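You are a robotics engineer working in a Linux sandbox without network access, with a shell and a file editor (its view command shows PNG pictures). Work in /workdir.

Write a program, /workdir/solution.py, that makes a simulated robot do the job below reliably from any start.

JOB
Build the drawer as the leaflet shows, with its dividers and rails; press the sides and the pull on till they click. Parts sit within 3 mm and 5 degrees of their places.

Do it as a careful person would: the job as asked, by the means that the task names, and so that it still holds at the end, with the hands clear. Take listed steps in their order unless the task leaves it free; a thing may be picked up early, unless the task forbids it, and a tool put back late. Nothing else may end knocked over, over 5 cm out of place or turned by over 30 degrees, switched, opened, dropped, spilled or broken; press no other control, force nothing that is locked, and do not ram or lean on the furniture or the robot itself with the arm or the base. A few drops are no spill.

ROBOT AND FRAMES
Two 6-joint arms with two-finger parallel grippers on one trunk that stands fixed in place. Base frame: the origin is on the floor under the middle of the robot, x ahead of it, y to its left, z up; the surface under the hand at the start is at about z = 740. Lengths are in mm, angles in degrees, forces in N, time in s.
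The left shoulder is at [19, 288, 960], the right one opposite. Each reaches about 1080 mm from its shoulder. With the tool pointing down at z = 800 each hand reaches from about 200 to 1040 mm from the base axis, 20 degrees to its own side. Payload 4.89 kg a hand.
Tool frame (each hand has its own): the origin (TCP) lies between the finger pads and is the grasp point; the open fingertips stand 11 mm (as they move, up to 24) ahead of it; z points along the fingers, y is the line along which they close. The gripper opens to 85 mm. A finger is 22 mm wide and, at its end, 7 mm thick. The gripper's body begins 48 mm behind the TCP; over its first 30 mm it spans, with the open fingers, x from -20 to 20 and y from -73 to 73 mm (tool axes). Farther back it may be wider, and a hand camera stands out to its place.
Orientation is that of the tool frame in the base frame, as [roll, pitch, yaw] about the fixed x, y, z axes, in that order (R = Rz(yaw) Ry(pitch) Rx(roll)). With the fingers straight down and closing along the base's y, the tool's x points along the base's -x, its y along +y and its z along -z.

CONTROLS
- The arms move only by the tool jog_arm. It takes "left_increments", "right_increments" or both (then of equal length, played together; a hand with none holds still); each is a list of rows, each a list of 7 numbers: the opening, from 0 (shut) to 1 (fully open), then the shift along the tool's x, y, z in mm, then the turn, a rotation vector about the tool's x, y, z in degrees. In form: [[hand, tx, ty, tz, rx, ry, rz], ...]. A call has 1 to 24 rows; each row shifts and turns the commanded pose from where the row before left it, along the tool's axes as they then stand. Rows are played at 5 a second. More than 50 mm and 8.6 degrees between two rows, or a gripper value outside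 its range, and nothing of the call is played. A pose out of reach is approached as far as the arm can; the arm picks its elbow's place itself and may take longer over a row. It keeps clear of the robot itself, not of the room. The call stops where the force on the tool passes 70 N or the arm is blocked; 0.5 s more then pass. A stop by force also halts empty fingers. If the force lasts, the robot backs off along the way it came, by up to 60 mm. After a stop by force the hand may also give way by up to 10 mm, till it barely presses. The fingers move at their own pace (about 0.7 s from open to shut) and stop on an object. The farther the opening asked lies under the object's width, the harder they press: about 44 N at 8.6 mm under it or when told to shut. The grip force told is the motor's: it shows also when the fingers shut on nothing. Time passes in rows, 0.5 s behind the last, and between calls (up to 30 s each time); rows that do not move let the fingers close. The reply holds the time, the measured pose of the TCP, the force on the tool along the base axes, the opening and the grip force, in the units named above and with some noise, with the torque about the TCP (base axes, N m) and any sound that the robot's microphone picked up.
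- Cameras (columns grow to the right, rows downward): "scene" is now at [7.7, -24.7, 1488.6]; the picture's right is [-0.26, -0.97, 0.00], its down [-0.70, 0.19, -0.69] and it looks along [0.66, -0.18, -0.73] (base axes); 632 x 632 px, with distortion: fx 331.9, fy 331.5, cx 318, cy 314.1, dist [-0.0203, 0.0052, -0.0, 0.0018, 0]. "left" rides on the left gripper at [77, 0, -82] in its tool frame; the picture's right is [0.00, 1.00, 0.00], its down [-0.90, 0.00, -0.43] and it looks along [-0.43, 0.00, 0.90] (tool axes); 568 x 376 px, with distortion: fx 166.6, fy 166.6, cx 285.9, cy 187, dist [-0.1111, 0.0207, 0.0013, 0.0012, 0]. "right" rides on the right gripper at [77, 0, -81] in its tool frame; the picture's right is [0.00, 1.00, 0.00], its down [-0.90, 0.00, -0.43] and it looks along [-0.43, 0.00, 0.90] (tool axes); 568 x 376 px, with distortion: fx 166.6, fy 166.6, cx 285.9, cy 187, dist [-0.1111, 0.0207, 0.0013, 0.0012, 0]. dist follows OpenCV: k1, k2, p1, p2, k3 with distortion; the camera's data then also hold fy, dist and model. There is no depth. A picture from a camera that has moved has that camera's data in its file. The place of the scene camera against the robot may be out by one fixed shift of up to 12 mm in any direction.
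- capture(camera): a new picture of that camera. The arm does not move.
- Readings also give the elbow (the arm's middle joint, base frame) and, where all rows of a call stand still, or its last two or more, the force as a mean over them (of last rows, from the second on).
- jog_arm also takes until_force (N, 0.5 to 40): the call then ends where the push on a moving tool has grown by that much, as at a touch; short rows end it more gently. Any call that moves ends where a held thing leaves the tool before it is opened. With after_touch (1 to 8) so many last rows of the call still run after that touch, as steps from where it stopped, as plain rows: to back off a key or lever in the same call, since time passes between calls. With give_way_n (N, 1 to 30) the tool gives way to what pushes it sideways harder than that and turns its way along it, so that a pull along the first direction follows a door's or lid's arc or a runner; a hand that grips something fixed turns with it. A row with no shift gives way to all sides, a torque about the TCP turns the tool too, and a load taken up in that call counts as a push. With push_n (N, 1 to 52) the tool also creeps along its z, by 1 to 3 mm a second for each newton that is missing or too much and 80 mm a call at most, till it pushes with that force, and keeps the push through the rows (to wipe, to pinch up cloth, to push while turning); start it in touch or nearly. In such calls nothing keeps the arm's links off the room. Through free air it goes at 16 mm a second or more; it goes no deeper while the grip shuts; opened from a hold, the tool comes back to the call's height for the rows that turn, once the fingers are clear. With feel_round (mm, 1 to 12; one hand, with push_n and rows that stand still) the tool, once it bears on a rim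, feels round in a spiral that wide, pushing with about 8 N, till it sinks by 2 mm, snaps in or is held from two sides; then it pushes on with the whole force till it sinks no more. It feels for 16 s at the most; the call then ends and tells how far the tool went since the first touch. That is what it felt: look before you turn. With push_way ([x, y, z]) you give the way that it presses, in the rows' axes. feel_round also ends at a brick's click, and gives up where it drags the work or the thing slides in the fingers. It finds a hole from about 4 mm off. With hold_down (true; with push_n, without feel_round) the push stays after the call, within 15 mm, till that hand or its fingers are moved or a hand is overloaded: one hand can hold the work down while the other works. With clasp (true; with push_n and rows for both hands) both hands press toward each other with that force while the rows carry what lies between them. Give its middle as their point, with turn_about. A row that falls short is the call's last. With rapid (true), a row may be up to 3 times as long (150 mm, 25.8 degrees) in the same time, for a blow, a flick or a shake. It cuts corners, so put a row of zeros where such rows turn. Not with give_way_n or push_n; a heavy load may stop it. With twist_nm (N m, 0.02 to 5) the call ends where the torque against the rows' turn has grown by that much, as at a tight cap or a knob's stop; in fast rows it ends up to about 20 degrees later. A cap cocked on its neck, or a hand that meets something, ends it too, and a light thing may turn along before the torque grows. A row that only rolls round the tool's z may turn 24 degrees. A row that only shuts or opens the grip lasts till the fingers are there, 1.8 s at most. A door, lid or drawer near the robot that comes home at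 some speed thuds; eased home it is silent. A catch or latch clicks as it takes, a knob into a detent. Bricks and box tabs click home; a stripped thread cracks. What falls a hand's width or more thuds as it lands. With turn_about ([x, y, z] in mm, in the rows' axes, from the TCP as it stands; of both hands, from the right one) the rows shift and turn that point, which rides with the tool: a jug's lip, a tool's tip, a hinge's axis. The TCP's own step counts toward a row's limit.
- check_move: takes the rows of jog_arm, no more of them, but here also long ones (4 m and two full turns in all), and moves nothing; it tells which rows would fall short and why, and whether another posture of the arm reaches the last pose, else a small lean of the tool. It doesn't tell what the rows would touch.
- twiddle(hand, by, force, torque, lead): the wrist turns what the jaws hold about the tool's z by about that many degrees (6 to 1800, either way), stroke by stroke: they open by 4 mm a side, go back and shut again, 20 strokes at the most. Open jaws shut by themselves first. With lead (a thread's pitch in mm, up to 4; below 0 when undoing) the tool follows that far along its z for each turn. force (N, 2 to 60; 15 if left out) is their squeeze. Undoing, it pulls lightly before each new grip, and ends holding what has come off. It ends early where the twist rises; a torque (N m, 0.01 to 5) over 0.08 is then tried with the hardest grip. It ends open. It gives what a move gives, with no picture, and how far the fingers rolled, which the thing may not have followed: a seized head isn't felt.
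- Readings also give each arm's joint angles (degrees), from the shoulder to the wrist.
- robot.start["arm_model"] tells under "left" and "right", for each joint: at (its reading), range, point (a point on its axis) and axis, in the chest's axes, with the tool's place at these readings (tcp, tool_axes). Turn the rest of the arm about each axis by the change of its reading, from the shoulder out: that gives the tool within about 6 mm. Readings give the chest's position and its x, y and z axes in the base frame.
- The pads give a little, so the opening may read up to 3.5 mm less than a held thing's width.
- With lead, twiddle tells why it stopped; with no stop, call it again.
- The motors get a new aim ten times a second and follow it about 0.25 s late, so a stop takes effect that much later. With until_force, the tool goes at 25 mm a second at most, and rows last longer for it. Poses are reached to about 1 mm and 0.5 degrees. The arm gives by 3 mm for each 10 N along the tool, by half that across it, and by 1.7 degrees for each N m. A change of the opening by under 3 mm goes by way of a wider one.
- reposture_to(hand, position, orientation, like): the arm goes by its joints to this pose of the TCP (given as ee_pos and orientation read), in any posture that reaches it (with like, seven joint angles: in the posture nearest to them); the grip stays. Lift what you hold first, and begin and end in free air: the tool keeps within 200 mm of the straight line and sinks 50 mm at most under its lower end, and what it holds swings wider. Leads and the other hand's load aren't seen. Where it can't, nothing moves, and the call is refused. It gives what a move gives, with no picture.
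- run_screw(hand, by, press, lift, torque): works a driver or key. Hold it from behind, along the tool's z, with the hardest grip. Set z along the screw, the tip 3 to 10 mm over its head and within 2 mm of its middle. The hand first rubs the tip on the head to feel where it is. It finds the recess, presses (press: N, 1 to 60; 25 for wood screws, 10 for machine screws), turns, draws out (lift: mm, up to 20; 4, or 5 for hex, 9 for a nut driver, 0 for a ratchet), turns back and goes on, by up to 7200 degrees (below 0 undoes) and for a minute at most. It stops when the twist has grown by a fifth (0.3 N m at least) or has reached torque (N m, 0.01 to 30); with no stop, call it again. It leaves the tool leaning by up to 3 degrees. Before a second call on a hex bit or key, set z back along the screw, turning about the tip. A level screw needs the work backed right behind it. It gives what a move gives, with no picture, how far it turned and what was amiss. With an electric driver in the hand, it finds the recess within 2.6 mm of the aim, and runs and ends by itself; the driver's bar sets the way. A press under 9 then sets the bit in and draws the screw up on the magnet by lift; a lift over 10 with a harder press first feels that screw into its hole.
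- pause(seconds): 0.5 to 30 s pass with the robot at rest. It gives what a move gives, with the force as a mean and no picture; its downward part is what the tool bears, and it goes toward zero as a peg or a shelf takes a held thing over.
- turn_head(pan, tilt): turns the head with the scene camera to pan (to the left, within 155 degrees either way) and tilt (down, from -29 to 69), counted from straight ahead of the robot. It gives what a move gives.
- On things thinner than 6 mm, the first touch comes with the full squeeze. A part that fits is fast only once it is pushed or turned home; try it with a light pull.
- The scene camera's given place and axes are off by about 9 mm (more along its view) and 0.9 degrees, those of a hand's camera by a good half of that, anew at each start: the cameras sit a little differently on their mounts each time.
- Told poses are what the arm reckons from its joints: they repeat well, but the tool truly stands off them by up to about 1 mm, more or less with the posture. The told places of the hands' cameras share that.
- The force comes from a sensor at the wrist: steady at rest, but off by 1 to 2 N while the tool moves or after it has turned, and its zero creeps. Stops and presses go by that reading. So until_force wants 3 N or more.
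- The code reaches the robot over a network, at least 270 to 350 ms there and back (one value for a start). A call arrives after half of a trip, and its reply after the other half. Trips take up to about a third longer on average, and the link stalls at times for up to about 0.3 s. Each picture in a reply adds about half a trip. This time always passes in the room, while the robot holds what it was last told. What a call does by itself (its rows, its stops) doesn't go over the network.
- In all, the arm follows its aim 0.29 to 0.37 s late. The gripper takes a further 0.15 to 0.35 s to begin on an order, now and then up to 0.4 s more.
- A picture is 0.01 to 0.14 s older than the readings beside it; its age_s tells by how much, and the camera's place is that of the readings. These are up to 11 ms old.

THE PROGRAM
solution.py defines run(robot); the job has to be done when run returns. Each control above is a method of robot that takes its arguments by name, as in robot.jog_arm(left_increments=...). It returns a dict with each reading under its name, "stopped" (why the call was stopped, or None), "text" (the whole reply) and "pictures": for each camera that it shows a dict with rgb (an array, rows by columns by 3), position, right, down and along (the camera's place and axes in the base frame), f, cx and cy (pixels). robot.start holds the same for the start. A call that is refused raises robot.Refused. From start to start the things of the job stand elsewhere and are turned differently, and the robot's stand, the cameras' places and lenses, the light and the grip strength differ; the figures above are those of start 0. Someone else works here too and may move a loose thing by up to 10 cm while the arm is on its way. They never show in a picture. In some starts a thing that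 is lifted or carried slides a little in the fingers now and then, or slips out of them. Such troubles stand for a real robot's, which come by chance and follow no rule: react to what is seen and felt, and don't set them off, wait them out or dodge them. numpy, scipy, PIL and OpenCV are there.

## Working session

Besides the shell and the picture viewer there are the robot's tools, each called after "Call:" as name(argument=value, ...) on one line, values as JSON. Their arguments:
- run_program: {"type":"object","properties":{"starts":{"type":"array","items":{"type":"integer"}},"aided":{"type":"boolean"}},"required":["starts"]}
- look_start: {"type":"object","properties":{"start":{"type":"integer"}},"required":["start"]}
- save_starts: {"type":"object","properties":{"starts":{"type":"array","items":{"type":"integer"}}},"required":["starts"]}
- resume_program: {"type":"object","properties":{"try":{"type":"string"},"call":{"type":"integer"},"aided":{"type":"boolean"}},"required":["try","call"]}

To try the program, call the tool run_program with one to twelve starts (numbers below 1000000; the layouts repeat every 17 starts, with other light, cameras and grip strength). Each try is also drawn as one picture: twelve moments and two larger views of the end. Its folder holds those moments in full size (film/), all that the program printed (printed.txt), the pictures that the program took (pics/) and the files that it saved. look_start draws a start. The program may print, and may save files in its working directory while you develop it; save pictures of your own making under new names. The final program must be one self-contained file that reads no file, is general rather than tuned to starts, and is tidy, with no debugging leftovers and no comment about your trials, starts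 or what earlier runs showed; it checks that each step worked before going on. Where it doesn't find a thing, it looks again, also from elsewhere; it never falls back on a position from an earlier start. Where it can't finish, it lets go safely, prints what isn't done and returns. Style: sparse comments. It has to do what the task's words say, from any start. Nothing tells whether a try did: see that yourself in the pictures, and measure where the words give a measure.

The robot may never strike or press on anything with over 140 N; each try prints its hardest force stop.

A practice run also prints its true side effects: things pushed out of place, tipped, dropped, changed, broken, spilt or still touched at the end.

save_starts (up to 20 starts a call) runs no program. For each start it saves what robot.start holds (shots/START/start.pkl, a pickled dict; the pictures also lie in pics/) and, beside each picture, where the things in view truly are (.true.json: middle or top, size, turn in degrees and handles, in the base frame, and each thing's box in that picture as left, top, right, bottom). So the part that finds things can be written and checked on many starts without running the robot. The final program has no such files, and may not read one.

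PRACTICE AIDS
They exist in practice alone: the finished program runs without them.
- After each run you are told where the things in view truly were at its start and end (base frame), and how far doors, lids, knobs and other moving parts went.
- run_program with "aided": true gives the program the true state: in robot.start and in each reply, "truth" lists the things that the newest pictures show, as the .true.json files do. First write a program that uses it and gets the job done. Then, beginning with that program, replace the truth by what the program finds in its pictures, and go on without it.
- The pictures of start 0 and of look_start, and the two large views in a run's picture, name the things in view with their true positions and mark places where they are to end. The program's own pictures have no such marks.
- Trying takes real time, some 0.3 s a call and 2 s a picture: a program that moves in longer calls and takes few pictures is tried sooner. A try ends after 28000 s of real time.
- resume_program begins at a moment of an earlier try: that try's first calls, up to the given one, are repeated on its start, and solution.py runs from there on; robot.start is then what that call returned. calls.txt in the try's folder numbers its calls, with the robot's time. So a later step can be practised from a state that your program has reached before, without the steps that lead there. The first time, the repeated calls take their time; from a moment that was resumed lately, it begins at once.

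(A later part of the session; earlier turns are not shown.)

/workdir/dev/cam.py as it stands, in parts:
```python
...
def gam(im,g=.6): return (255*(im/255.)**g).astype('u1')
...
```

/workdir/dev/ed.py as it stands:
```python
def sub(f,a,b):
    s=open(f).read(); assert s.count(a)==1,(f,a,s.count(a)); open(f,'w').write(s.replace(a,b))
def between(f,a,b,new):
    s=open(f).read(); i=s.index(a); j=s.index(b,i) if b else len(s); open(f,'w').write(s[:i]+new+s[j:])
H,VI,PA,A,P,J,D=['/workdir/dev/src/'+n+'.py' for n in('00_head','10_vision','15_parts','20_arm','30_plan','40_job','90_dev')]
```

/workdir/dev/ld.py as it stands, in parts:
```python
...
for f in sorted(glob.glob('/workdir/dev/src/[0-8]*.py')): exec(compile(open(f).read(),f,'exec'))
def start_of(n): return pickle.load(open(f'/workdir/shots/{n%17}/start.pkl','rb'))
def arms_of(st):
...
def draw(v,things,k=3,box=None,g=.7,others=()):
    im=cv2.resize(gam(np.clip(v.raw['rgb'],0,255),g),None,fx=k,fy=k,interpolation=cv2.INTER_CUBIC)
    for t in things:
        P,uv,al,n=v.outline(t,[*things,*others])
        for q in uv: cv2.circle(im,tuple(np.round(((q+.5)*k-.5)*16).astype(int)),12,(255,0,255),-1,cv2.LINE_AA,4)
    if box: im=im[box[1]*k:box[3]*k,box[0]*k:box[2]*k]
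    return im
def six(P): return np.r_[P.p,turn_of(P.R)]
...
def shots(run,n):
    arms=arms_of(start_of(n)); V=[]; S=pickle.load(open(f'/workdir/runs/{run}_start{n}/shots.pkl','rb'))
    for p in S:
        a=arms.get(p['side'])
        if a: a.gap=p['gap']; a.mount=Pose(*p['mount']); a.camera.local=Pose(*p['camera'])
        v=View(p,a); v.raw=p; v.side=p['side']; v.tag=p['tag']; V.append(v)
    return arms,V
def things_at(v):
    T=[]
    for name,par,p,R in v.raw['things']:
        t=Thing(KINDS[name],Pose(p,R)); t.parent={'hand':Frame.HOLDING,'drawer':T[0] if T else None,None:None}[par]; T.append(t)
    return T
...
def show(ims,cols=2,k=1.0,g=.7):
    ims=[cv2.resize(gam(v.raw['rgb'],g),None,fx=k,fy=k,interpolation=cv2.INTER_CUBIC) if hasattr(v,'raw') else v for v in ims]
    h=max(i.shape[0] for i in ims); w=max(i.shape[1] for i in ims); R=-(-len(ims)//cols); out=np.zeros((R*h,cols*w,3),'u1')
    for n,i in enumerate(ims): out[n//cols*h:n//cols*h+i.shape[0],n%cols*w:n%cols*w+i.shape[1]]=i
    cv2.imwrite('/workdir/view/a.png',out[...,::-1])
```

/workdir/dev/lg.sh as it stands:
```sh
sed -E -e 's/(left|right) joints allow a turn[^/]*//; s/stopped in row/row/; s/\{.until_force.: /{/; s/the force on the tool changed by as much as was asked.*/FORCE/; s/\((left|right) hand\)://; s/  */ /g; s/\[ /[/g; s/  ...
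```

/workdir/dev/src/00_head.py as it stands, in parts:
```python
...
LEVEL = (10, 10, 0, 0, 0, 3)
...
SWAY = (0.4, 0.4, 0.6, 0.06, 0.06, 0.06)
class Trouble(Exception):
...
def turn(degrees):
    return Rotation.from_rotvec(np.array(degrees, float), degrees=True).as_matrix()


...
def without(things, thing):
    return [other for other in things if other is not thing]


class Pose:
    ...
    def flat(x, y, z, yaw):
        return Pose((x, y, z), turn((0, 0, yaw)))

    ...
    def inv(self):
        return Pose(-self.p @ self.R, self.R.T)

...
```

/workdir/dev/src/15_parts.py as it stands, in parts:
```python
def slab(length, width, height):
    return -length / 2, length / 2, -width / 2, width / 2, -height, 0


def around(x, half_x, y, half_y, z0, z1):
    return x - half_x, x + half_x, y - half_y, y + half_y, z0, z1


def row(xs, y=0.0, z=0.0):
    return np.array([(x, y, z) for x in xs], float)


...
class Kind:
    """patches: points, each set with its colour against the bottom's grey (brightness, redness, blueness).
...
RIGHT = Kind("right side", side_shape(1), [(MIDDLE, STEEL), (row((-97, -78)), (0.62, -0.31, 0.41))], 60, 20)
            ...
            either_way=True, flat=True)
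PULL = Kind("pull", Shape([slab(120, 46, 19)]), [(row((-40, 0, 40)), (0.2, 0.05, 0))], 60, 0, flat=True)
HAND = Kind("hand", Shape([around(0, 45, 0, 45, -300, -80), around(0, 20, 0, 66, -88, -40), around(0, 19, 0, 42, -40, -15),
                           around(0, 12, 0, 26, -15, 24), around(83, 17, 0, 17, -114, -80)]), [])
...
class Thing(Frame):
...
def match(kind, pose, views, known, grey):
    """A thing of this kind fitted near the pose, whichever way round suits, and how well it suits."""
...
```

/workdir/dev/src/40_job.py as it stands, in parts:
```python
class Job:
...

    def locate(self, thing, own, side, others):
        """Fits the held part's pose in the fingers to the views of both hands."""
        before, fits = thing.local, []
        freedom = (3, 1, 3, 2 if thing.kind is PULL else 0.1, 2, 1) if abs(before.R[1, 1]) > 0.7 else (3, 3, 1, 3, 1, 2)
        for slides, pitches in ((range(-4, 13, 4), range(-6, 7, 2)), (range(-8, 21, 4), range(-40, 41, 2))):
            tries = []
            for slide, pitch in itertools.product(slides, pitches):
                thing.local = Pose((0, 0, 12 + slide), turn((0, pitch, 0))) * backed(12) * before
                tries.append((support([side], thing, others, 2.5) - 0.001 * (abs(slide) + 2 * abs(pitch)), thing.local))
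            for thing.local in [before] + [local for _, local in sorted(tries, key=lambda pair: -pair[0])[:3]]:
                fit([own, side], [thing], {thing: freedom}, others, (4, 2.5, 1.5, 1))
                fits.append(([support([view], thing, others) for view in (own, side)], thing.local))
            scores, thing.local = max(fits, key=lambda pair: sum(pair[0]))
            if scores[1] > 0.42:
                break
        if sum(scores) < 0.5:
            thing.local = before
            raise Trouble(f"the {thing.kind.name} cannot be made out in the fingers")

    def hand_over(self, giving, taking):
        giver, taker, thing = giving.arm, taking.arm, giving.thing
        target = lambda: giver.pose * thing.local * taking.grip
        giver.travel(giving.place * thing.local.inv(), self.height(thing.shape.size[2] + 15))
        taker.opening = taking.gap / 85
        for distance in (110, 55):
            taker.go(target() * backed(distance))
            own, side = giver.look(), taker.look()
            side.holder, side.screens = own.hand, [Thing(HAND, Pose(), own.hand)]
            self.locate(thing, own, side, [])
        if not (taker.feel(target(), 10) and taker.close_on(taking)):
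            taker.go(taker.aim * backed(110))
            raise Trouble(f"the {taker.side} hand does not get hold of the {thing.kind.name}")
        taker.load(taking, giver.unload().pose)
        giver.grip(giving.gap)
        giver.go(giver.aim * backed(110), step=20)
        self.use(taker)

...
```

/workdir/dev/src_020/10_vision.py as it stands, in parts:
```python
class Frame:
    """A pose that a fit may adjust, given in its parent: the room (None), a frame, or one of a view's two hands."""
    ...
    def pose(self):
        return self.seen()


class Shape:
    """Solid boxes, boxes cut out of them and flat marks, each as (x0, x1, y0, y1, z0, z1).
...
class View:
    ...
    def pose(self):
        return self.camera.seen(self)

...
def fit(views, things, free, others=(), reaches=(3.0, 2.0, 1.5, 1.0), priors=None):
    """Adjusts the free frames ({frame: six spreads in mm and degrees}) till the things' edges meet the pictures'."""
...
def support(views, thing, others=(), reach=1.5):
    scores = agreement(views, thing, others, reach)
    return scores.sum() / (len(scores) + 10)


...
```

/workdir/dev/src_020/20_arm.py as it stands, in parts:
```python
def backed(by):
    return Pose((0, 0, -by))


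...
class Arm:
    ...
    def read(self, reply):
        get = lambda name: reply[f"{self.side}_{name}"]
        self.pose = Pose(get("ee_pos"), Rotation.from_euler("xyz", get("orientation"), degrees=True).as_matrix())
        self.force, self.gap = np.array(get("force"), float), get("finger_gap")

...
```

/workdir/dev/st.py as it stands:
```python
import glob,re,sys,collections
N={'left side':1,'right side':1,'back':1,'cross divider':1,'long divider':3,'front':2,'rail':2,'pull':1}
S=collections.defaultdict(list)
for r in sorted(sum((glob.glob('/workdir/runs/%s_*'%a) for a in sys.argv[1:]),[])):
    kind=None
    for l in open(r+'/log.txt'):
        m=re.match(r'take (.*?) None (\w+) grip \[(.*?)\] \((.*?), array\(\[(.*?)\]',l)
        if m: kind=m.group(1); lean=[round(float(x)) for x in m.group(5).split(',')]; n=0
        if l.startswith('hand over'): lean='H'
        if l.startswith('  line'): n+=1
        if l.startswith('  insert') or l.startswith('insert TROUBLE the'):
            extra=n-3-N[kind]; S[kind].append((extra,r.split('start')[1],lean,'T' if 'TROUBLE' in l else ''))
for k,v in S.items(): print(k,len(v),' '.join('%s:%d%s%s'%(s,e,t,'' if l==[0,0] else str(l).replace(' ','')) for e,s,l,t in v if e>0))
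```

```bash
cd /workdir; sh dev/lg.sh 021_start118 200 | sed -n '/STEP right/,/STEP back/p' | tail -14; sh dev/lg.sh 021_start118 200 | sed -n '/STEP left/,/STEP right/p'; sh dev/lg.sh 021_start115 200 | sed -n '/STEP right/,/STEP back/p'; python3 - <<'E'
exec(open('/workdir/dev/ld.py').read())
arms,V=shots('021',118)
o,s=V[46],V[47]
T=things_at(V[48]); s.holder=o.hand
show([cv2.resize(gam(o.raw['rgb'],.6),None,fx=2,fy=2,interpolation=cv2.INTER_CUBIC),cv2.resize(gam(s.raw['rgb'],.6),None,fx=2,fy=2,interpolation=cv2.INTER_CUBIC)],1)
E
```

```text
 line #195 D [696.3 -212.9 -81.4] s 0.57 0.59 0.32 0.42 held [-1.1 -1.3 6.9] 3.9 off [-1. -0.4 20.7 -0.1 0.1 0.] 
 jog 497 r 15 {14} [717.7 -338.5 834.5] F [0.1 0.9 -1.8] T [-0.13 0.14 0.] gap 14.0 / row 10 FORCE
 line #197 D [696.6 -212.7 -81.4] s 0.57 0.60 0.30 0.39 held [-0.8 -1.2 6.8] 4.5 off [0.6 -1.5 9.8 0.2 0.6 0.8] 
 line #199 D [696.6 -213. -81.4] s 0.57 0.60 0.33 0.43 held [-0.8 -1.4 7.1] 4.7 off [-1.1 -0.8 21.6 -0. 0.2 0.1] 
 jog 506 r 15 {14} [717.2 -336.5 834.] F [-0.4 -0.1 -0.5] T [0.03 -0.01 0.01] gap 14.0 / row 15 FORCE
 line #201 D [696.6 -212.7 -81.4] s 0.57 0.62 0.34 0.37 held [-0.5 -1.2 7.1] 5.6 off [0.9 0.9 9.7 -0. 0.9 -0.4] 
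 line #203 D [696.4 -213. -81.4] s 0.57 0.61 0.35 0.41 held [-0.4 -1.2 7.2] 5.6 off [0.1 0.3 21.2 0.2 0.2 0.1] 
 line #205 D [699.2 -212. -80.9] s 0.56 0.63 0.31 0.35 held [-0.5 -0.9 7.] 5.7 off [-4.1 -1.7 3.2 -0.1 -0.1 -1.] 
 jog 519 r 8 {10} [720.6 -336.4 822.1] F [0.8 0.8 -1.4] T [-0.18 0.25 -0.13] gap 14.0 / heard: snap / row 8 FORCE
 line #207 D [701.5 -209.9 -80.5] s 0.45 0.64 0.32 0.39 held [-0.1 -1.2 7.6] 6.3 off [-3.2 -1.6 -2. 0.1 0.5 -0.5] 
 insert above seat -1.9 F [0.8 0.8 -1.4] {'snap'} call 521
 sits True [0.2 -1.5 -1.7 -0.3 -0.1 0.2] s 0.64 0.55
set right side None call 527 429s
STEP back call 527
STEP left side call 46
 there #22 [639.9 40.5 824. -6.2] [0.66 0.49] like 0.79
 there #23 [640.2 40.7 824. -6.2] [0.65 0.5 0.72] like 0.96
take left side None right grip [0. 0. -8.] (0.0, ([0., 0.])) gap 34.0 14.0 held [-0.91 0. 9.51 0. 0.01 0.] F [-0.2 0. -3.1] call 55 44s
 line #25 D [683.3 -213.3 -84.8] s 0.68 0.44 0.66 0.40 held [-1. -0.1 9.2] 0.2 off [0.9 -0.2 41.8 -0.3 -0.1 -0.1] 
 line #27 D [683.1 -213.3 -84.8] s 0.65 0.50 0.64 0.46 held [-1. -0.1 9.3] 0.2 off [0.2 0.2 20.7 0.2 -0.1 -0.1] 
 line #29 D [683.2 -213.3 -84.8] s 0.67 0.45 0.62 0.50 held [-1. -0.2 8.7] 0.4 off [-0.2 0.1 4.1 -0. 0.2 0.] 
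 jog 71 r 8 {10} [672.5 -85.4 821.7] F [-0.1 0.1 -0.8] T [-0.03 0.19 0.] gap 14.0 / heard: snap / row 8 FORCE
 line #31 D [683.1 -213.6 -84.7] s 0.69 0.49 0.60 0.52 held [-0.9 -0.2 8.5] 0.4 off [0.1 0.3 -0.3 -0. 0.2 0.1] 
 insert above seat 0.5 F [-0.1 0.1 -0.8] {'snap'} call 73
 sits True [0.3 0.1 -0.4 0.2 0.2 0.1] s 0.69 0.53
set left side None call 79 78s
STEP right side call 79
STEP right side call 80
 there #36 [705.5 -312.3 824. -5.6] [0.58 0.44] like 0.77
 there #37 [705.6 -312.8 824. -5.5] [0.53 0.46 0.66] like 0.69
take right side None right grip [0. 0. -8.] (0.0, ([0., 0.])) gap 34.0 14.1 held [0.09 0. 6.7 0. -0. 0.] F [-0.3 0.5 -3.9] call 90 31s
 line #39 D [658.2 -121.8 -94.4] s 0.58 0.64 0.57 0.58 held [0.3 -1.4 6.2] -0.1 off [0.2 -1.7 41.6 0.1 -0.4 0.5] 
 line #41 D [658.2 -121.6 -94.4] s 0.56 0.63 0.65 0.55 held [0.5 -1.5 7.2] 0.3 off [0.2 -0.3 20.7 0.1 0.5 -0.1] 
 line #43 D [658.6 -120.8 -94.4] s 0.55 0.65 0.57 0.49 held [-0.4 -2.2 4.6] 0.2 off [-0.9 -1.5 2.8 -0.5 -0. -0.4] 
 jog 106 r 8 {10} [649.5 -247.4 824.6] F [-0.8 -1.8 -4.7] T [-0.13 -0.02 0.07] gap 14.1 / heard: snap / row 8 FORCE
 line #45 D [659.5 -119. -94.4] s 0.55 0.65 0.54 0.57 held [-0.7 -2.4 3.6] 0.3 off [-0.7 -3. -3.4 0.2 0.1 -0.4] 
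 insert above seat 0.3 F [-0.8 -1.8 -4.7] {'snap'} call 108
 sits True [-0.2 -0.2 -1.3 -0.3 -0.3 0.1] s 0.66 0.59
set right side None call 114 83s
STEP back call 114
```

View /workdir/view/a.png

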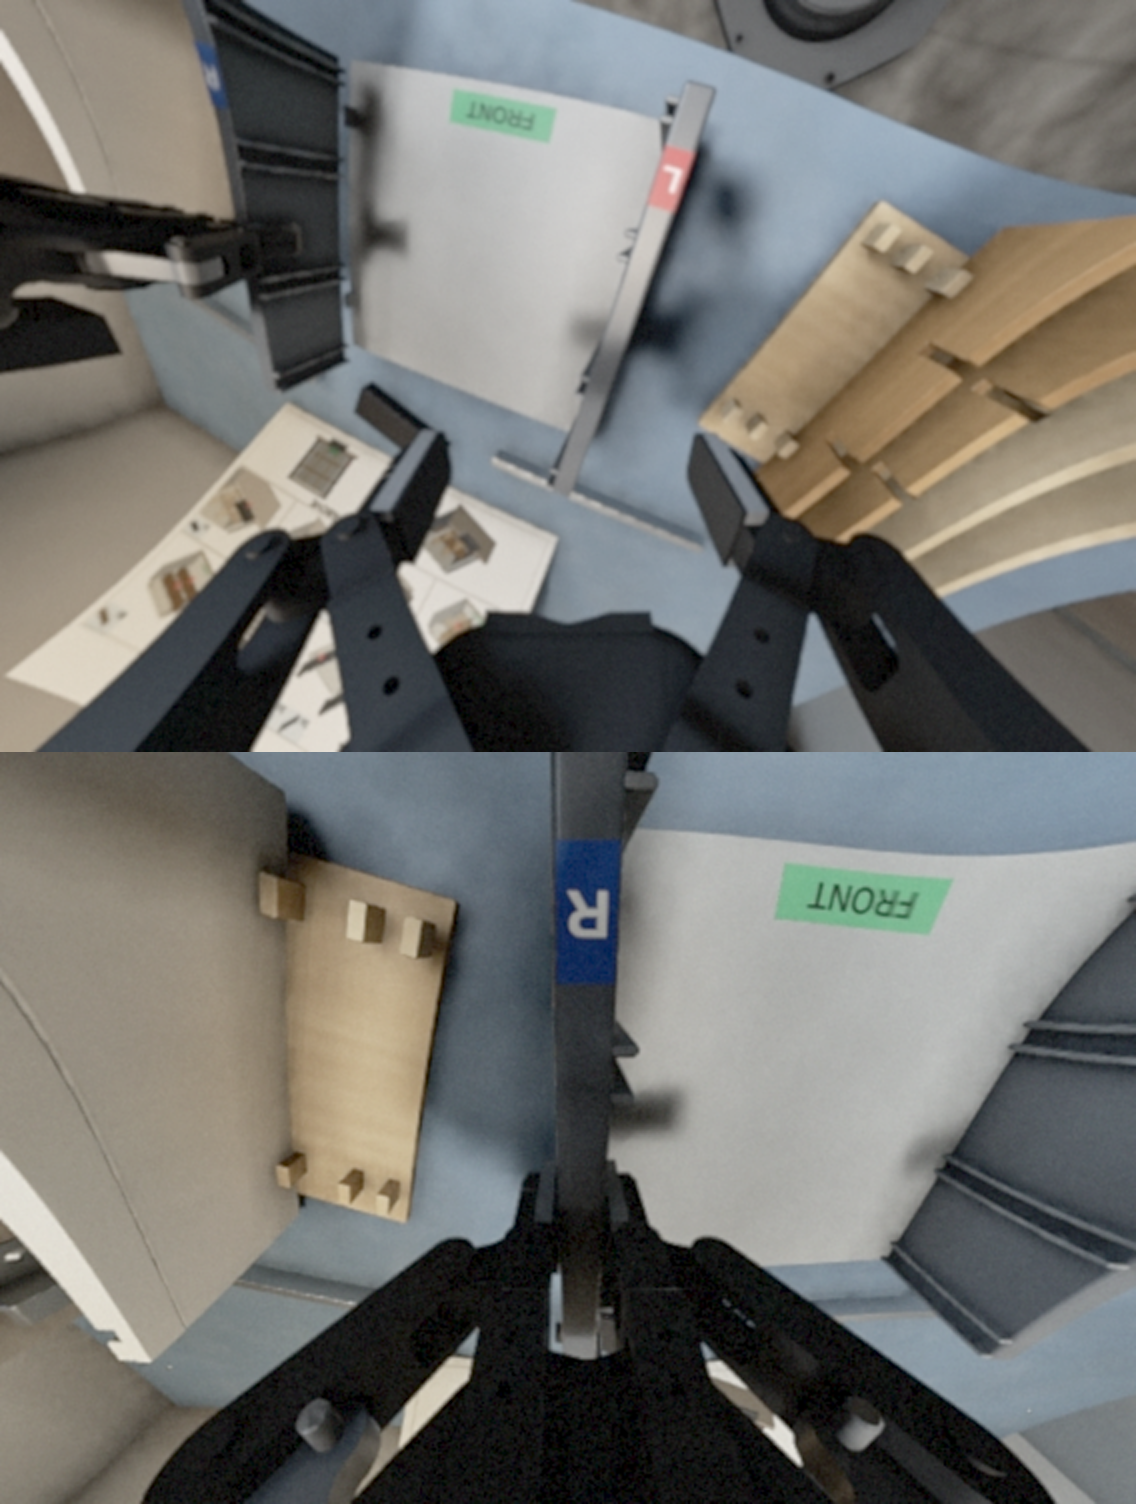

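```bash
cd /workdir; python3 - <<'E'
exec(open('/workdir/dev/ld.py').read())
arms,V=shots('021',118)
s,o=V[46],V[45]
T=things_at(V[47]); s.holder=o.hand
h=[t for t in T if t.parent=='holder'][0]
print(six(h.local), o.side, s.side)
A=[t for t in T if t is T[0] or t.parent is T[0]]
show([draw(o,[h],3,(200,0,380,376),.6),draw(s,[h,*A],5,(80,0,220,225),.6)],2)
E
```

```text
[   2.58   -0.77   -6.69    1.31 -178.62   -0.11] right left
```

View /workdir/view/a.png

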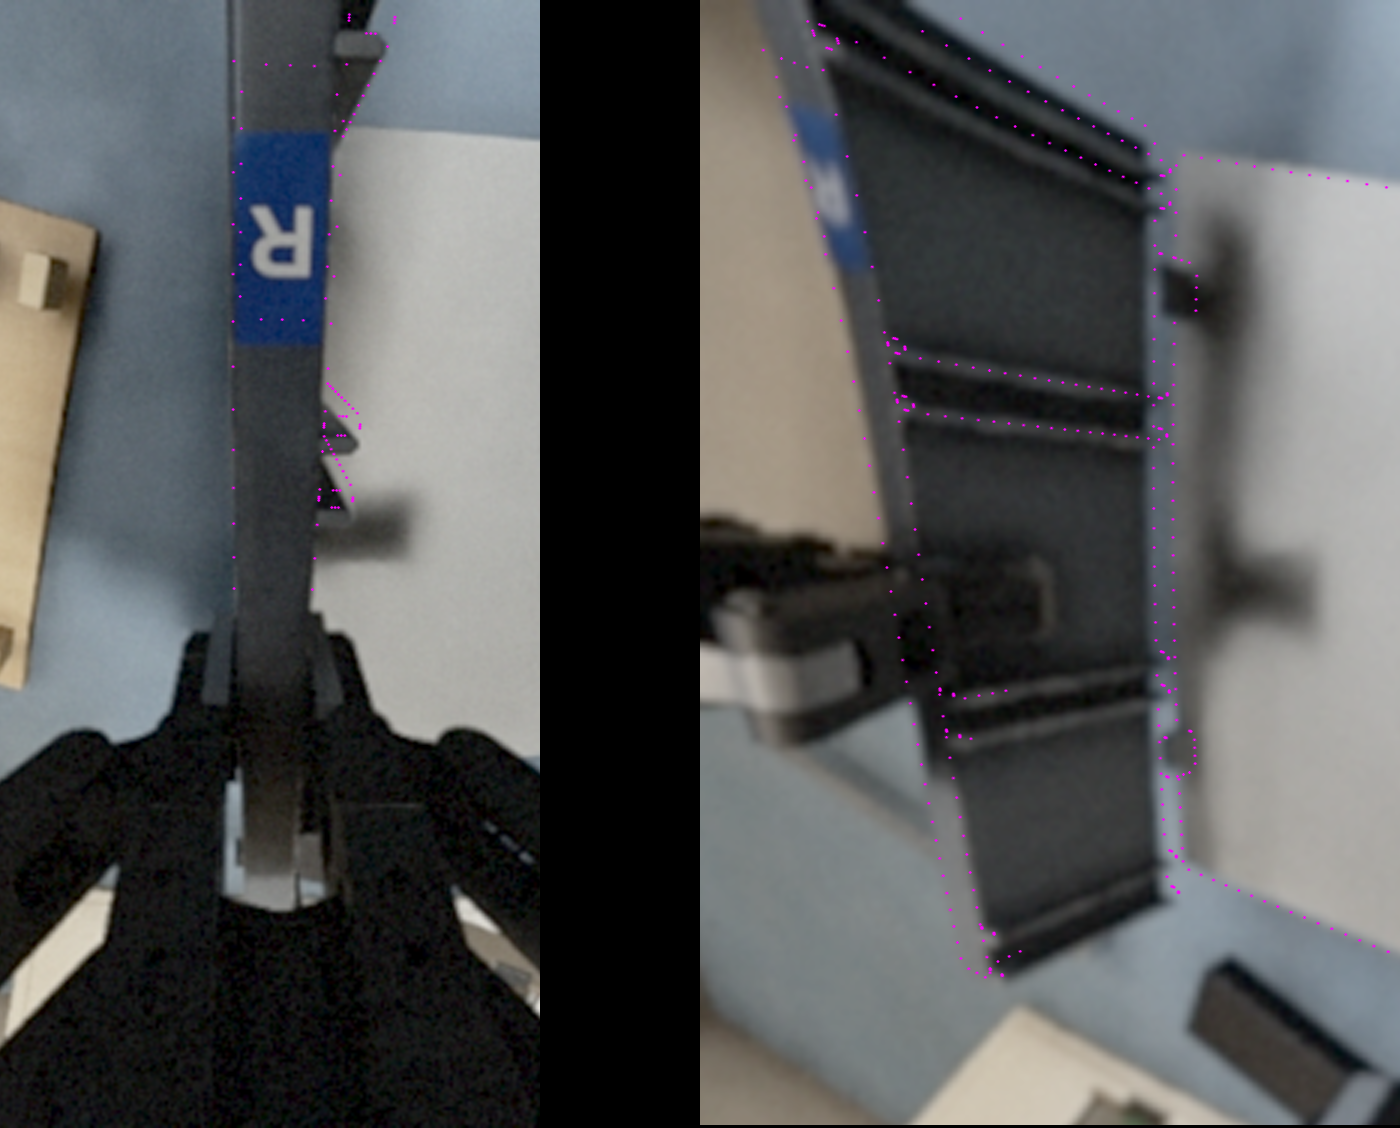

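```bash
cd /workdir; python3 - <<'E'
exec(open('/workdir/dev/ld.py').read())
arms,V=shots('021',118)
for i in (37,38,45,73):
    o=V[i] if V[i].side=='right' else V[i+1]
    T=things_at(V[i+3]); h=[t for t in T if t.parent=='holder'][0]; b=h.local; out=[]
    t0=time.time()
    for sh in np.arange(-9,9.1,1.5):
        h.local=b*Pose((sh,0,0)); out.append(support([o],h,[],2.5))
    print(i,o.tag,six(b)[:3],np.array(out),'%.2fs'%(time.time()-t0))
    for sh in (0,3,-3,6,-6):
        h.local=b*Pose((sh,0,0)); t0=time.time(); fit([o],[h],{h:(3,1,3,.1,2,1)},[],(4,2.5,1.5,1)); print('   ',sh,six(b.inv()*h.local),'%.2f'%support([o],h),'%.2fs'%(time.time()-t0))
    if i==38: break
# pick-up views
K=things_at(V[37]); t=[x for x in K if x.kind is RIGHT][0]; W=V[34:37]; b=t.local; print([v.tag for v in W], b.p)
for sh in (0,3,-3,6,-6):
    t.local=b*Pose((sh,0,0)); fit(W,[t],{t:t.freedom},without(K,t),(4,2.5,1.5,1)); print(sh,t.pose.p,[round(support([v],t,without(K,t)),2) for v in W])
E
python3 - <<'E'
import glob,re,collections,numpy as np
S=collections.defaultdict(list)
for r in glob.glob('/workdir/runs/021_*'):
    k=None;seen=set()
    for l in open(r+'/log.txt'):
        if l.startswith('STEP'): k=l[5:l.index(' call')]; n=0
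        m=re.match(r'  line .* s (\S+) (\S+) (\S+) (\S+) held',l)
        if m:
            n+=1
            if n==2: S[k].append((float(m[3]),float(m[4]),int(r[-3:])))
for k,v in S.items(): print(k,sorted(v)[:5],np.median(v,0)[:2])
E
```

```text
37 take [ 2.38  0.   -8.21] [0.23 0.25 0.23 0.23 0.24 0.22 0.23 0.25 0.24 0.23 0.22 0.21 0.18] 0.09s
    0 [ 0.5  -0.23 -0.86 -0.   -0.49 -0.28] 0.22 0.04s
    3 [ 2.19 -0.21 -0.77  0.   -0.82 -0.28] 0.23 0.04s
    -3 [-3.84 -0.27  0.08 -0.   -0.5  -0.18] 0.22 0.04s
    6 [ 5.49 -0.1  -1.7  -0.   -0.57 -0.16] 0.21 0.03s
    -6 [-6.38 -0.1  -2.49 -0.   -1.4  -0.46] 0.25 0.03s
38 set_in [ 2.53 -0.75 -7.05] [0.44 0.39 0.32 0.28 0.34 0.36 0.41 0.4  0.54 0.42 0.36 0.3  0.31] 0.05s
    0 [-0.03 -0.27  0.05  0.   -0.03 -0.25] 0.33 0.03s
    3 [ 2.9   0.15  1.35 -0.01 -0.76  0.72] 0.60 0.03s
    -3 [-2.26 -0.16 -0.64 -0.   -0.12 -0.2 ] 0.29 0.03s
    6 [ 5.69 -0.28 -0.34  0.    0.74 -0.25] 0.32 0.05s
    -6 [-6.44  0.46  0.03  0.    1.56  0.63] 0.32 0.04s
['watch', 'take', 'take'] [ 727.06 -684.62  815.02]
0 [ 727.06 -684.63  815.02] [np.float64(0.08), np.float64(0.51), np.float64(0.57)]
3 [ 724.45 -685.17  815.01] [np.float64(0.24), np.float64(0.48), np.float64(0.54)]
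-3 [ 729.09 -683.97  815.01] [np.float64(0.07), np.float64(0.44), np.float64(0.5)]
6 [ 724.13 -685.26  815.01] [np.float64(0.24), np.float64(0.47), np.float64(0.54)]
-6 [ 731.64 -683.15  815.01] [np.float64(0.09), np.float64(0.4), np.float64(0.48)]
left side [(0.54, 0.63, 103), (0.55, 0.6, 115), (0.56, 0.55, 107), (0.58, 0.55, 106), (0.6, 0.53, 104)] [0.63  0.595]
right side [(0.32, 0.41, 118), (0.52, 0.38, 107), (0.52, 0.57, 110), (0.53, 0.53, 106), (0.54, 0.6, 103)] [0.6   0.565]
back [(0.45, 0.66, 104), (0.45, 0.78, 109), (0.46, 0.65, 115), (0.48, 0.62, 105), (0.49, 0.65, 107)] [0.505 0.67 ]
cross divider [(0.22, 0.69, 110), (0.38, 0.66, 107), (0.38, 0.74, 109), (0.41, 0.72, 113), (0.42, 0.67, 104)] [0.54 0.67]
long divider [(0.34, 0.68, 115), (0.48, 0.7, 118), (0.48, 0.72, 115), (0.48, 0.73, 107), (0.49, 0.79, 110)] [0.535 0.715]
front [(0.34, 0.74, 113), (0.38, 0.79, 108), (0.42, 0.65, 106), (0.42, 0.75, 103), (0.47, 0.71, 104)] [0.48 0.71]
rail [(0.4, 0.6, 106), (0.43, 0.68, 113), (0.44, 0.66, 106), (0.46, 0.66, 113), (0.46, 0.68, 115)] [0.525 0.645]
pull [(0.44, 0.67, 103), (0.49, 0.42, 107), (0.5, 0.58, 104), (0.52, 0.32, 105), (0.52, 0.59, 116)] [0.54 0.55]
```

```bash
cd /workdir; cat > dev/t14.py <<'E'
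exec(open('/workdir/dev/ld.py').read())
for n in (118,110,115,113,107,108,104,106,103,105,116)[int(sys.argv[1])::2]:
    arms,V=shots('021',n); tot=0
    for i in range(len(V)-2):
        o,s=V[i],V[i+1]
        if not(o.tag==s.tag=='watch' and o.side!=s.side and o.gap<60 and s.gap>o.gap): continue
        T=things_at(V[i+2]); H=[t for t in T if t.parent=='holder']
        if not H: continue
        h=H[0]; A=[t for t in T if t is T[0] or t.parent is T[0]]
        s.holder,s.screens=o.hand,[Thing(HAND,Pose(),o.hand)]
        fit([o,s],A,{T[0]:LEVEL,s.hand:(3,3,3,.3,.3,.3),o.hand:SWAY},[h],reaches=(5,3,2,1.5,1))
        b=h.local; fr=(3,1,3,2 if h.kind is PULL else .1,2,1); R=[]
        for sh in (0,-6,-3,3,6):
            h.local=b*Pose((sh,0,0)); fit([o,s],[h],{h:fr},A,(4,2.5,1.5,1)); R.append((support([o],h,A),support([s],h,A),(b.inv()*h.local).p[0]))
        R=np.array(R); k=np.argmax(R[:,0]+R[:,1]); tot+=1
        if abs(R[k,2]-R[0,2])>1.2: print(n,i,h.kind.name,R[0],'->',R[k],flush=True)
    print(n,tot,'line-ups')
E
(python3 dev/t14.py 0 > /tmp/a0 2>&1 &  python3 dev/t14.py 1 > /tmp/a1 2>&1; wait); cat /tmp/a0 /tmp/a1 | awk '$1!=118 || NR%8==0'; python3 dev/st.py 021 | tail -15
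```

```text
Still running in the background as job /tmp/bash_jobs.1000/22ef8f17340b (pid 7920).
```

```bash
cat /tmp/a0 /tmp/a1 | awk '$1!=118 || NR%8==0'; uptime; ps aux --sort=-%cpu | head -5 | cut -c1-150
```

```text
118 53 right side [0.35 0.39 0.01] -> [0.49 0.49 3.17]
118 80 right side [0.33 0.41 0.02] -> [0.5  0.51 3.54]
118 96 right side [ 0.36  0.42 -0.02] -> [0.43 0.51 3.45]
118 123 right side [ 0.27  0.39 -0.  ] -> [0.47 0.51 3.26]
118 150 right side [ 0.27  0.38 -0.  ] -> [0.47 0.47 3.35]
118 166 right side [0.29 0.4  0.07] -> [0.43 0.44 4.43]
110 89 cross divider [ 0.18  0.05 -0.76] -> [ 0.27  0.04 -2.85]
110 91 cross divider [ 0.14  0.   -0.24] -> [0.24 0.   2.72]
110 93 cross divider [0.19 0.   0.4 ] -> [0.21 0.   5.86]
110 103 cross divider [0.16 0.04 0.41] -> [ 0.18  0.05 -6.15]
110 107 cross divider [ 0.16  0.   -0.27] -> [ 0.17  0.   -2.93]
110 117 long divider [ 0.07  0.   -0.42] -> [ 0.13  0.   -6.39]
110 119 long divider [0.09 0.   0.28] -> [0.11 0.   2.41]
110 121 long divider [ 0.09  0.   -0.17] -> [0.12 0.   2.75]
110 123 long divider [ 0.11  0.   -0.74] -> [0.12 0.   3.1 ]
110 125 long divider [0.11 0.   0.62] -> [ 0.13  0.   -5.97]
110 135 long divider [ 0.13  0.   -0.22] -> [0.17 0.   3.97]
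110 137 long divider [0.13 0.   0.47] -> [0.18 0.   3.8 ]
110 139 long divider [0.12 0.   0.28] -> [ 0.18  0.   -2.72]
110 141 long divider [0.12 0.   0.83] -> [0.19 0.   3.67]
110 143 long divider [ 0.15  0.   -0.82] -> [0.2  0.   6.08]
110 153 front [ 0.13  0.13 -0.5 ] -> [0.23 0.1  2.88]
110 155 front [0.19 0.1  1.08] -> [0.22 0.11 3.08]
110 159 front [0.17 0.   0.61] -> [ 0.22  0.   -5.34]
110 169 rail [0.09 0.   0.23] -> [0.11 0.   3.03]
110 171 rail [0.09 0.   0.42] -> [ 0.09  0.   -5.48]
110 175 rail [ 0.09  0.   -0.98] -> [ 0.1   0.   -3.02]
110 185 rail [ 0.24  0.   -0.15] -> [0.26 0.   6.12]
110 187 rail [ 0.22  0.   -0.31] -> [0.31 0.   6.06]
110 189 rail [ 0.23  0.   -0.24] -> [0.27 0.   5.9 ]
110 191 rail [ 0.27  0.   -0.09] -> [0.29 0.   6.96]
110 45 line-ups
113 69 cross divider [0.44 0.72 0.17] -> [ 0.51  0.7  -1.25]
113 71 cross divider [ 0.47  0.75 -0.02] -> [ 0.52  0.73 -1.26]
113 133 front [ 0.4   0.74 -0.23] -> [ 0.43  0.73 -2.12]
113 40 line-ups
108 188 pull [ 0.14  0.   -0.56] -> [0.18 0.   7.2 ]
108 190 pull [ 0.18  0.   -1.  ] -> [ 0.19  0.   -4.82]
108 192 pull [ 0.15  0.   -0.5 ] -> [0.19 0.   6.7 ]
108 40 line-ups
106 184 pull [0.16 0.   0.19] -> [ 0.17  0.   -2.85]
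106 186 pull [ 0.08  0.   -0.03] -> [ 0.16  0.   -3.11]
106 42 line-ups
105 69 cross divider [ 0.51  0.57 -0.29] -> [ 0.57  0.53 -2.27]
 17:30:20 up 12:57,  0 users,  load average: 1.38, 2.50, 1.72
USER       PID %CPU %MEM    VSZ   RSS TTY      STAT START   TIME COMMAND
root        50  0.6  0.0      0     0 ?        S    04:32   5:12 [kswapd0]
root      7872  0.5  0.0      0     0 ?        I    17:18   0:03 [kworker/0:0-events]
```

```bash
cd /workdir; kill -- -$(cat /tmp/bash_jobs.1000/22ef8f17340b/pid); python3 - <<'E'
exec(open('dev/ed.py').read())
ST='/workdir/dev/src/17_stray.py'
# lazy views in the dev loader
sub('/workdir/dev/ld.py',"def start_of(n):","""_View=View
class View(_View):
    def __init__(s,p,a=None):
        _View.__init__(s,dict(p,rgb=p['rgb'][:4,:4]),a); s._rgb=p['rgb']; del s.rgb,s.log
    @functools.cached_property
    def rgb(s): return cv2.GaussianBlur(s._rgb.astype('f4'),(0,0),.6)
    @functools.cached_property
    def log(s): return np.log(s.rgb+25)
def start_of(n):""")
between(J,'    def locate(self','    def hand_over','''    def locate(self, thing, own, side, others):
        """Fits the held part's pose in the fingers to the views of both hands."""
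        before, fits = thing.local, []
        freedom = (3, 1, 3, 2 if thing.kind is PULL else 0.1, 2, 1) if abs(before.R[1, 1]) > 0.7 else (3, 3, 1, 3, 1, 2)

        def settle(starts, doubt=0.0):
            for thing.local in starts:
                fit([own, side], [thing], {thing: freedom}, others, (4, 2.5, 1.5, 1))
                fits.append(([support([view], thing, others) - doubt for view in (own, side)], thing.local))
            return max(fits, key=lambda pair: sum(pair[0]))

        for slides, pitches in ((range(-4, 13, 4), range(-6, 7, 2)), (range(-8, 21, 4), range(-40, 41, 2))):
            tries = []
            for slide, pitch in itertools.product(slides, pitches):
                thing.local = Pose((0, 0, 12 + slide), turn((0, pitch, 0))) * backed(12) * before
                tries.append((support([side], thing, others, 2.5) - 0.001 * (abs(slide) + 2 * abs(pitch)), thing.local))
            best = settle([before] + [local for _, local in sorted(tries, key=lambda pair: -pair[0])[:3]])[1]
            scores, thing.local = settle([best * Pose((shift, 0, 0)) for shift in (-6, -3, 3, 6)], 0.035)
            if scores[1] > 0.42:
                break
        if sum(scores) < 0.5:
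            thing.local = before
            raise Trouble(f"the {thing.kind.name} cannot be made out in the fingers")

''')
sub(PA,'''PULL = Kind("pull", Shape([slab(120, 46, 19)]), [(row((-40, 0, 40)), (0.2, 0.05, 0))], 60, 0, flat=True)''',
'''PULL = Kind("pull", Shape([slab(120, 46, 19)], [around(0, 60, y, 9.6, -19, -2.5) for y in (-11, 11)]),
            [(row((-40, 0, 40)), (0.2, 0.05, 0))], 60, 0, flat=True)''')
E
sh dev/lg.sh 021_start110 200 | sed -n '/STEP cross/,/STEP long/p' | cut -c1-150 | head -40;  python3 dev/st.py 021 | tail -15
```

```text
STEP cross divider call 147
 there #64 [701. 19.3 809. -172.1] [0.57 0.62] like 0.88
 there #65 [700.8 19.3 809. -172.1] [0.56 0.62 0.76] like 0.93
take cross divider None right grip [20. 0. -8.] (180.0, ([0., 0.])) gap 28.0 7.9 held [19.7 0. 7.9 0. 0. 180.] F [-0.2 0.5 -1.4] call 156 25s
 line #67 D [721.2 -251.9 -97.7] s 0.64 0.58 0.23 0.74 held [20. -0.5 6.9] -0.2 off [-0.2 0.8 103.9 0.3 0.1 -0.4] 
 line #69 D [721.2 -251.8 -97.6] s 0.63 0.60 0.22 0.69 held [20.1 -0.6 7.1] -0.4 off [-0.2 0.5 83.2 -0.3 -0.5 0.1] 
 line #71 D [721. -251.6 -97.6] s 0.63 0.59 0.15 0.73 held [20. -0.8 6.7] -0.2 off [0.2 1. 69.7 0.5 0.8 -0.3] 
 jog 171 r 17 {12} [750.2 -278.8 865.6] F [2.2 -3.7 0.5] T [0.13 -0.17 0.] gap 7.9 / heard: pop / row 7 FORCE
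 jog 172 r 24 {10} [750.6 -277.7 840.1] F [1.1 -2.9 0.9] T [-0.07 -0.05 -0.02] gap 7.9 / row 23 FORCE
 line #73 D [721.1 -251.6 -97.6] s 0.39 0.55 0.46 0.60 held [9.8 0.5 9.] 17.6 off [11.1 0.1 33.2 -0.1 17.8 -0.9] 
 jog 175 r 7 {12} [750.4 -274.5 840.6] F [0.8 -0.3 1.7] T [-0.06 0.13 -0.04] gap 7.9 / row 4 FORCE
 jog 176 r 24 {15} [751.2 -274.1 840.3] F [-0.3 1.4 2.] T [-0.09 -0.09 -0.01] gap 7.9 / row 7 FORCE
 line #75 D [720.7 -251.6 -97.4] s 0.40 0.55 0.59 0.57 held [6.6 1. 9.] 24.7 off [9.2 0.3 32.5 -0. 18.3 -0.4] 
 jog 179 r 7 {12} [751.4 -272.2 840.1] F [-0.5 0. 1.1] T [-0.22 0.13 -0.07] gap 7.9 / row 4 FORCE
 jog 180 r 24 {20} [751.5 -271.7 839.2] F [0.2 1.4 2.] T [-0.15 0. 0.02] gap 7.9 / row 9 FORCE
 line #77 D [721. -251.9 -97.6] s 0.39 0.52 0.63 0.55 held [2.9 1.2 10.6] 32.6 off [9.1 -0.2 33. 0.2 18.7 0.2] 
insert TROUBLE the cross divider does not go in
set_in TROUBLE the cross divider does not go in
 jog 188 r 9 {8} [680.3 16.1 800.7] F [0.1 0.1 0.8] T [0.02 0.09 -0.02] gap 7.9 / row 9 FORCE
put back [17.8 -0.8 2.3 0.5 32.3 -0.6] [683. 17.7 811.3 -172.6]
search #84 [(([694., 64., 809., 0., -0., -172.]), array([694.4, 63.6, 779.]), (4, 4, 0, 3, 0, 1.5)), (array([700., 18., 809., -0., 0., -172.]), array(
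 jog 205 l 20 {20} [739.9 -125. 855.2] F [-0.2 -0.2 1.9] T [0.06 -0.02 -0.01] gap 0.0 / row 17 FORCE
 jog 206 l 20 {35} [740. -125. 855.2] F [-1.1 0.2 2.2] T [0.02 -0.08 -0.01] gap 0.0 / row 12 FORCE
 press left side left False {'pop'}
 jog 210 r 20 {20} [704.1 -378.4 854.9] F [0.3 0.1 1.7] T [-0.02 0.06 0.01] gap 0.0 / heard: snap / row 16 FORCE
 press right side right True {'pop', 'snap'}
 there #85 [699.8 19.5 809. -172.3] [0.56 0.62] like 0.85
 there #86 [699.8 19.9 809. -172.3] [0.54 0.62 0.72] like 0.87
take cross divider None right grip [20. 0. -8.] (180.0, ([0., 0.])) gap 28.0 7.9 held [19.62 0. 7.67 0.16 0. 180.] F [-0.2 -0.3 -1.9] call 220 31s
 line #88 D [721.3 -251.7 -97.6] s 0.66 0.56 0.35 0.56 held [19.6 0.4 5.6] 0.8 off [-0. -0.4 102.9 -0.1 0.9 -1.] 
 line #90 D [721.3 -251.5 -97.7] s 0.65 0.60 0.55 0.61 held [19.9 0.8 7.4] -0.4 off [-0.1 -0.2 85.1 0. -1.1 0.3] 
 line #92 D [721. -251.3 -97.6] s 0.65 0.59 0.51 0.71 held [19.9 1.1 7.7] -0.2 off [-0.1 0.7 68.1 -0.1 0.3 -0.3] 
 jog 236 r 8 {10} [751.6 -276.3 808.3] F [0.9 0.8 0.8] T [-0.16 -0.05 -0.25] gap 7.9 / row 8 FORCE
 line #94 D [721.3 -251.2 -97.7] s 0.52 0.60 0.44 0.56 held [20.4 1.4 8.9] -0.8 off [-1. 0. 0.8 0.1 -0.8 -0.1] 
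 insert above seat -0.2 F [0.9 0.8 0.8] set() call 238
 sits True [-0.4 0. 0.2 0.3 -0.1 0.1] s 0.68 0.57
set cross divider None call 244 102s
STEP cross divider call 244
 there #99 [694.5 65.5 809. -172.] [0.6 0.65] like 0.88
 there #100 [694.5 65.7 809. -172.] [0.6 0.64 0.71] like 0.89
left side 12 
right side 16 118:9T 118:10T 118:9T 118:9T 118:10
back 12 103:2 115:3
cross divider 24 110:2T 118:6
long divider 22 
front 11 106:2 107:2
rail 22 
pull 16 103:4H 104:2 107:2 115:2[0,8] 116:2
```

```bash
cd /workdir; cat > dev/t14.py <<'E'
exec(open('/workdir/dev/ld.py').read())
import re
for n in eval(sys.argv[1]):
    arms,V=shots('021',n); tot=0; log=open(f'/workdir/runs/021_start{n}/log.txt').read()
    for m in re.finditer(r'line #(\d+) .* s \S+ \S+ (\S+) (\S+) held',log):
        i=int(m[1])-1; o,s=V[i],V[i+1]
        if float(m[2])>.45: continue
        T=things_at(V[i+2]); H=[t for t in T if t.parent=='holder']
        if not H: continue
        h=H[0]; A=[t for t in T if t is T[0] or t.parent is T[0]]
        for v in (o,s): v.camera=Frame(Pose(*v.raw['camera']),Frame.LOOKING)
        s.holder,s.screens=o.hand,[Thing(HAND,Pose(),o.hand)]
        fit([o,s],A,{T[0]:LEVEL,s.hand:(3,3,3,.3,.3,.3),o.hand:SWAY},[h],reaches=(5,3,2,1.5,1))
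        b=h.local; fr=(3,1,3,2 if h.kind is PULL else .1,2,1); R=[]
        for sh in [(0,0,0)]+[(x,0,0) for x in(-6,-3,3,6)]+[(0,y,0) for y in(-1.5,1.5)]+[(0,0,w) for w in (-1,1)]:
            h.local=b*Pose.flat(sh[0],sh[1],0,sh[2]); fit([o,s],[h],{h:fr},A,(4,2.5,1.5,1)); d=six(b.inv()*h.local); R.append((support([o],h,A),support([s],h,A),*d[[0,1,2,5]],*sh))
        R=np.array(R); k=np.argmax(R[:,0]+R[:,1]-.07*(np.arange(len(R))>0)); tot+=1
        if k: print(n,i+1,h.kind.name,m[2],m[3],R[0,:6],'->',R[k],flush=True)
    print(n,tot,'line-ups')
E
timeout 550 python3 dev/t14.py "(110,115,113,107,108,104,106,103,109)"
```

```text
110 67 cross divider 0.23 0.74 [ 0.18  0.12 -0.56  0.07 -0.29  0.13] -> [ 0.59  0.14 -0.63 -1.81 -1.39 -0.14  0.   -1.5   0.  ]
110 88 cross divider 0.35 0.56 [ 0.19  0.17 -0.3   0.04  0.34  0.14] -> [ 0.61  0.15 -0.39 -1.79 -1.22 -0.11  0.   -1.5   0.  ]
110 116 long divider 0.45 0.59 [ 0.12  0.14 -0.48 -0.32 -0.52 -0.27] -> [ 0.56  0.16 -0.49 -1.81 -0.29 -0.17  0.   -1.5   0.  ]
110 160 front 0.45 0.75 [ 0.17  0.    0.61 -0.09  1.07 -0.02] -> [ 0.24  0.    0.96 -0.04  0.2   1.14  0.    0.    1.  ]
110 168 rail 0.30 0.70 [ 0.34  0.14  0.83 -0.55 -0.33 -0.33] -> [ 0.52  0.3   0.67 -2.13 -0.   -0.17  0.   -1.5   0.  ]
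110 9 line-ups
115 125 long divider 0.37 0.64 [ 0.05  0.   -0.09 -0.05 -0.1  -0.11] -> [ 0.12  0.   -5.45 -0.03 -0.03 -0.12 -6.    0.    0.  ]
115 143 front 0.42 0.69 [ 0.12  0.07  1.06 -0.03 -0.14 -0.03] -> [ 0.16  0.12  0.12  1.62 -0.2   0.03  0.    1.5   0.  ]
115 15 line-ups
113 131 front 0.30 0.72 [ 0.37  0.07  0.72  0.27 -0.09 -0.14] -> [0.39 0.38 0.79 1.98 0.73 0.19 0.   1.5  0.  ]
113 147 rail 0.43 0.66 [ 0.46  0.27 -0.12  0.27  0.48 -0.12] -> [ 0.51  0.29 -0.69  0.57 -0.11 -0.63  0.    0.   -1.  ]
113 11 line-ups
107 8 line-ups
108 145 front 0.40 0.80 [0.13 0.03 0.75 0.   0.21 0.18] -> [ 0.21  0.07  1.05 -0.   -0.25  1.1   0.    0.    1.  ]
108 7 line-ups
104 71 cross divider 0.41 0.69 [ 0.52  0.08 -0.39 -0.13 -0.06 -0.02] -> [ 0.5   0.34  0.66 -0.25 -3.2   0.11  0.    0.    1.  ]
104 9 line-ups
106 103 long divider 0.45 0.66 [ 0.14  0.   -0.55  0.15 -0.22  0.01] -> [ 0.24  0.    0.14  1.93 -0.13  0.02  0.    1.5   0.  ]
106 135 front 0.40 0.67 [ 0.14  0.08 -0.36 -0.17  0.11 -0.16] -> [ 0.19  0.1  -0.32  1.68  0.12  0.46  0.    1.5   0.  ]
106 137 front 0.40 0.68 [ 0.09  0.09 -0.01 -0.06 -0.49  0.08] -> [0.16 0.12 0.66 1.45 0.27 0.27 0.   1.5  0.  ]
106 139 front 0.43 0.65 [ 0.09  0.1   0.85 -0.03 -0.23  0.12] -> [ 0.22  0.09 -1.09  1.53 -0.38  0.26  0.    1.5   0.  ]
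106 12 line-ups
103 10 line-ups
109 5 line-ups
```

```bash
cd /workdir; sed -i 's/i=int(m\[1\])-1;/i=int(m[1]);/; s/print(n,i+1,/print(n,i,/' dev/t14.py; timeout 550 python3 dev/t14.py "(110,115,113,107,108,104,106,103,109)"
```

```text
110 67 cross divider 0.23 0.74 [ 0.23  0.75  0.    0.22 -0.19 -0.11] -> [ 0.54  0.66 -0.24 -1.59  0.89 -0.24  0.   -1.5   0.  ]
110 69 cross divider 0.22 0.69 [ 0.21  0.69 -0.05  0.09 -0.1  -0.07] -> [ 0.51  0.62 -0.34 -1.68  1.13 -0.16  0.   -1.5   0.  ]
110 71 cross divider 0.15 0.73 [ 0.37  0.69 -0.21 -0.52  0.2  -0.6 ] -> [ 0.49  0.69 -0.14 -1.55  0.96 -0.08  0.   -1.5   0.  ]
110 88 cross divider 0.35 0.56 [ 0.46  0.66 -0.26  0.03  1.22 -0.14] -> [ 0.59  0.65 -0.27 -0.97  1.82  0.4   0.   -1.5   0.  ]
110 6 line-ups
115 123 long divider 0.36 0.61 [ 0.37  0.61 -0.02  0.03  0.01 -0.02] -> [ 0.46  0.6   0.08  1.    0.73 -0.49  0.    1.5   0.  ]
115 169 rail 0.36 0.68 [ 0.35  0.68  0.05 -0.01  0.05  0.03] -> [ 0.49  0.67  0.3   1.45  0.82 -0.79  0.    1.5   0.  ]
115 13 line-ups
113 131 front 0.30 0.72 [ 0.31  0.71  0.05  0.06 -0.    0.02] -> [ 0.37  0.72  0.49  0.78 -0.45 -0.1   0.    1.5   0.  ]
113 10 line-ups
107 5 line-ups
108 5 line-ups
104 5 line-ups
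106 169 rail 0.40 0.60 [0.33 0.6  0.33 0.1  0.09 0.01] -> [ 0.49  0.6   0.29 -0.19 -0.06  0.16  0.    0.    1.  ]
106 10 line-ups
103 8 line-ups
109 4 line-ups
```

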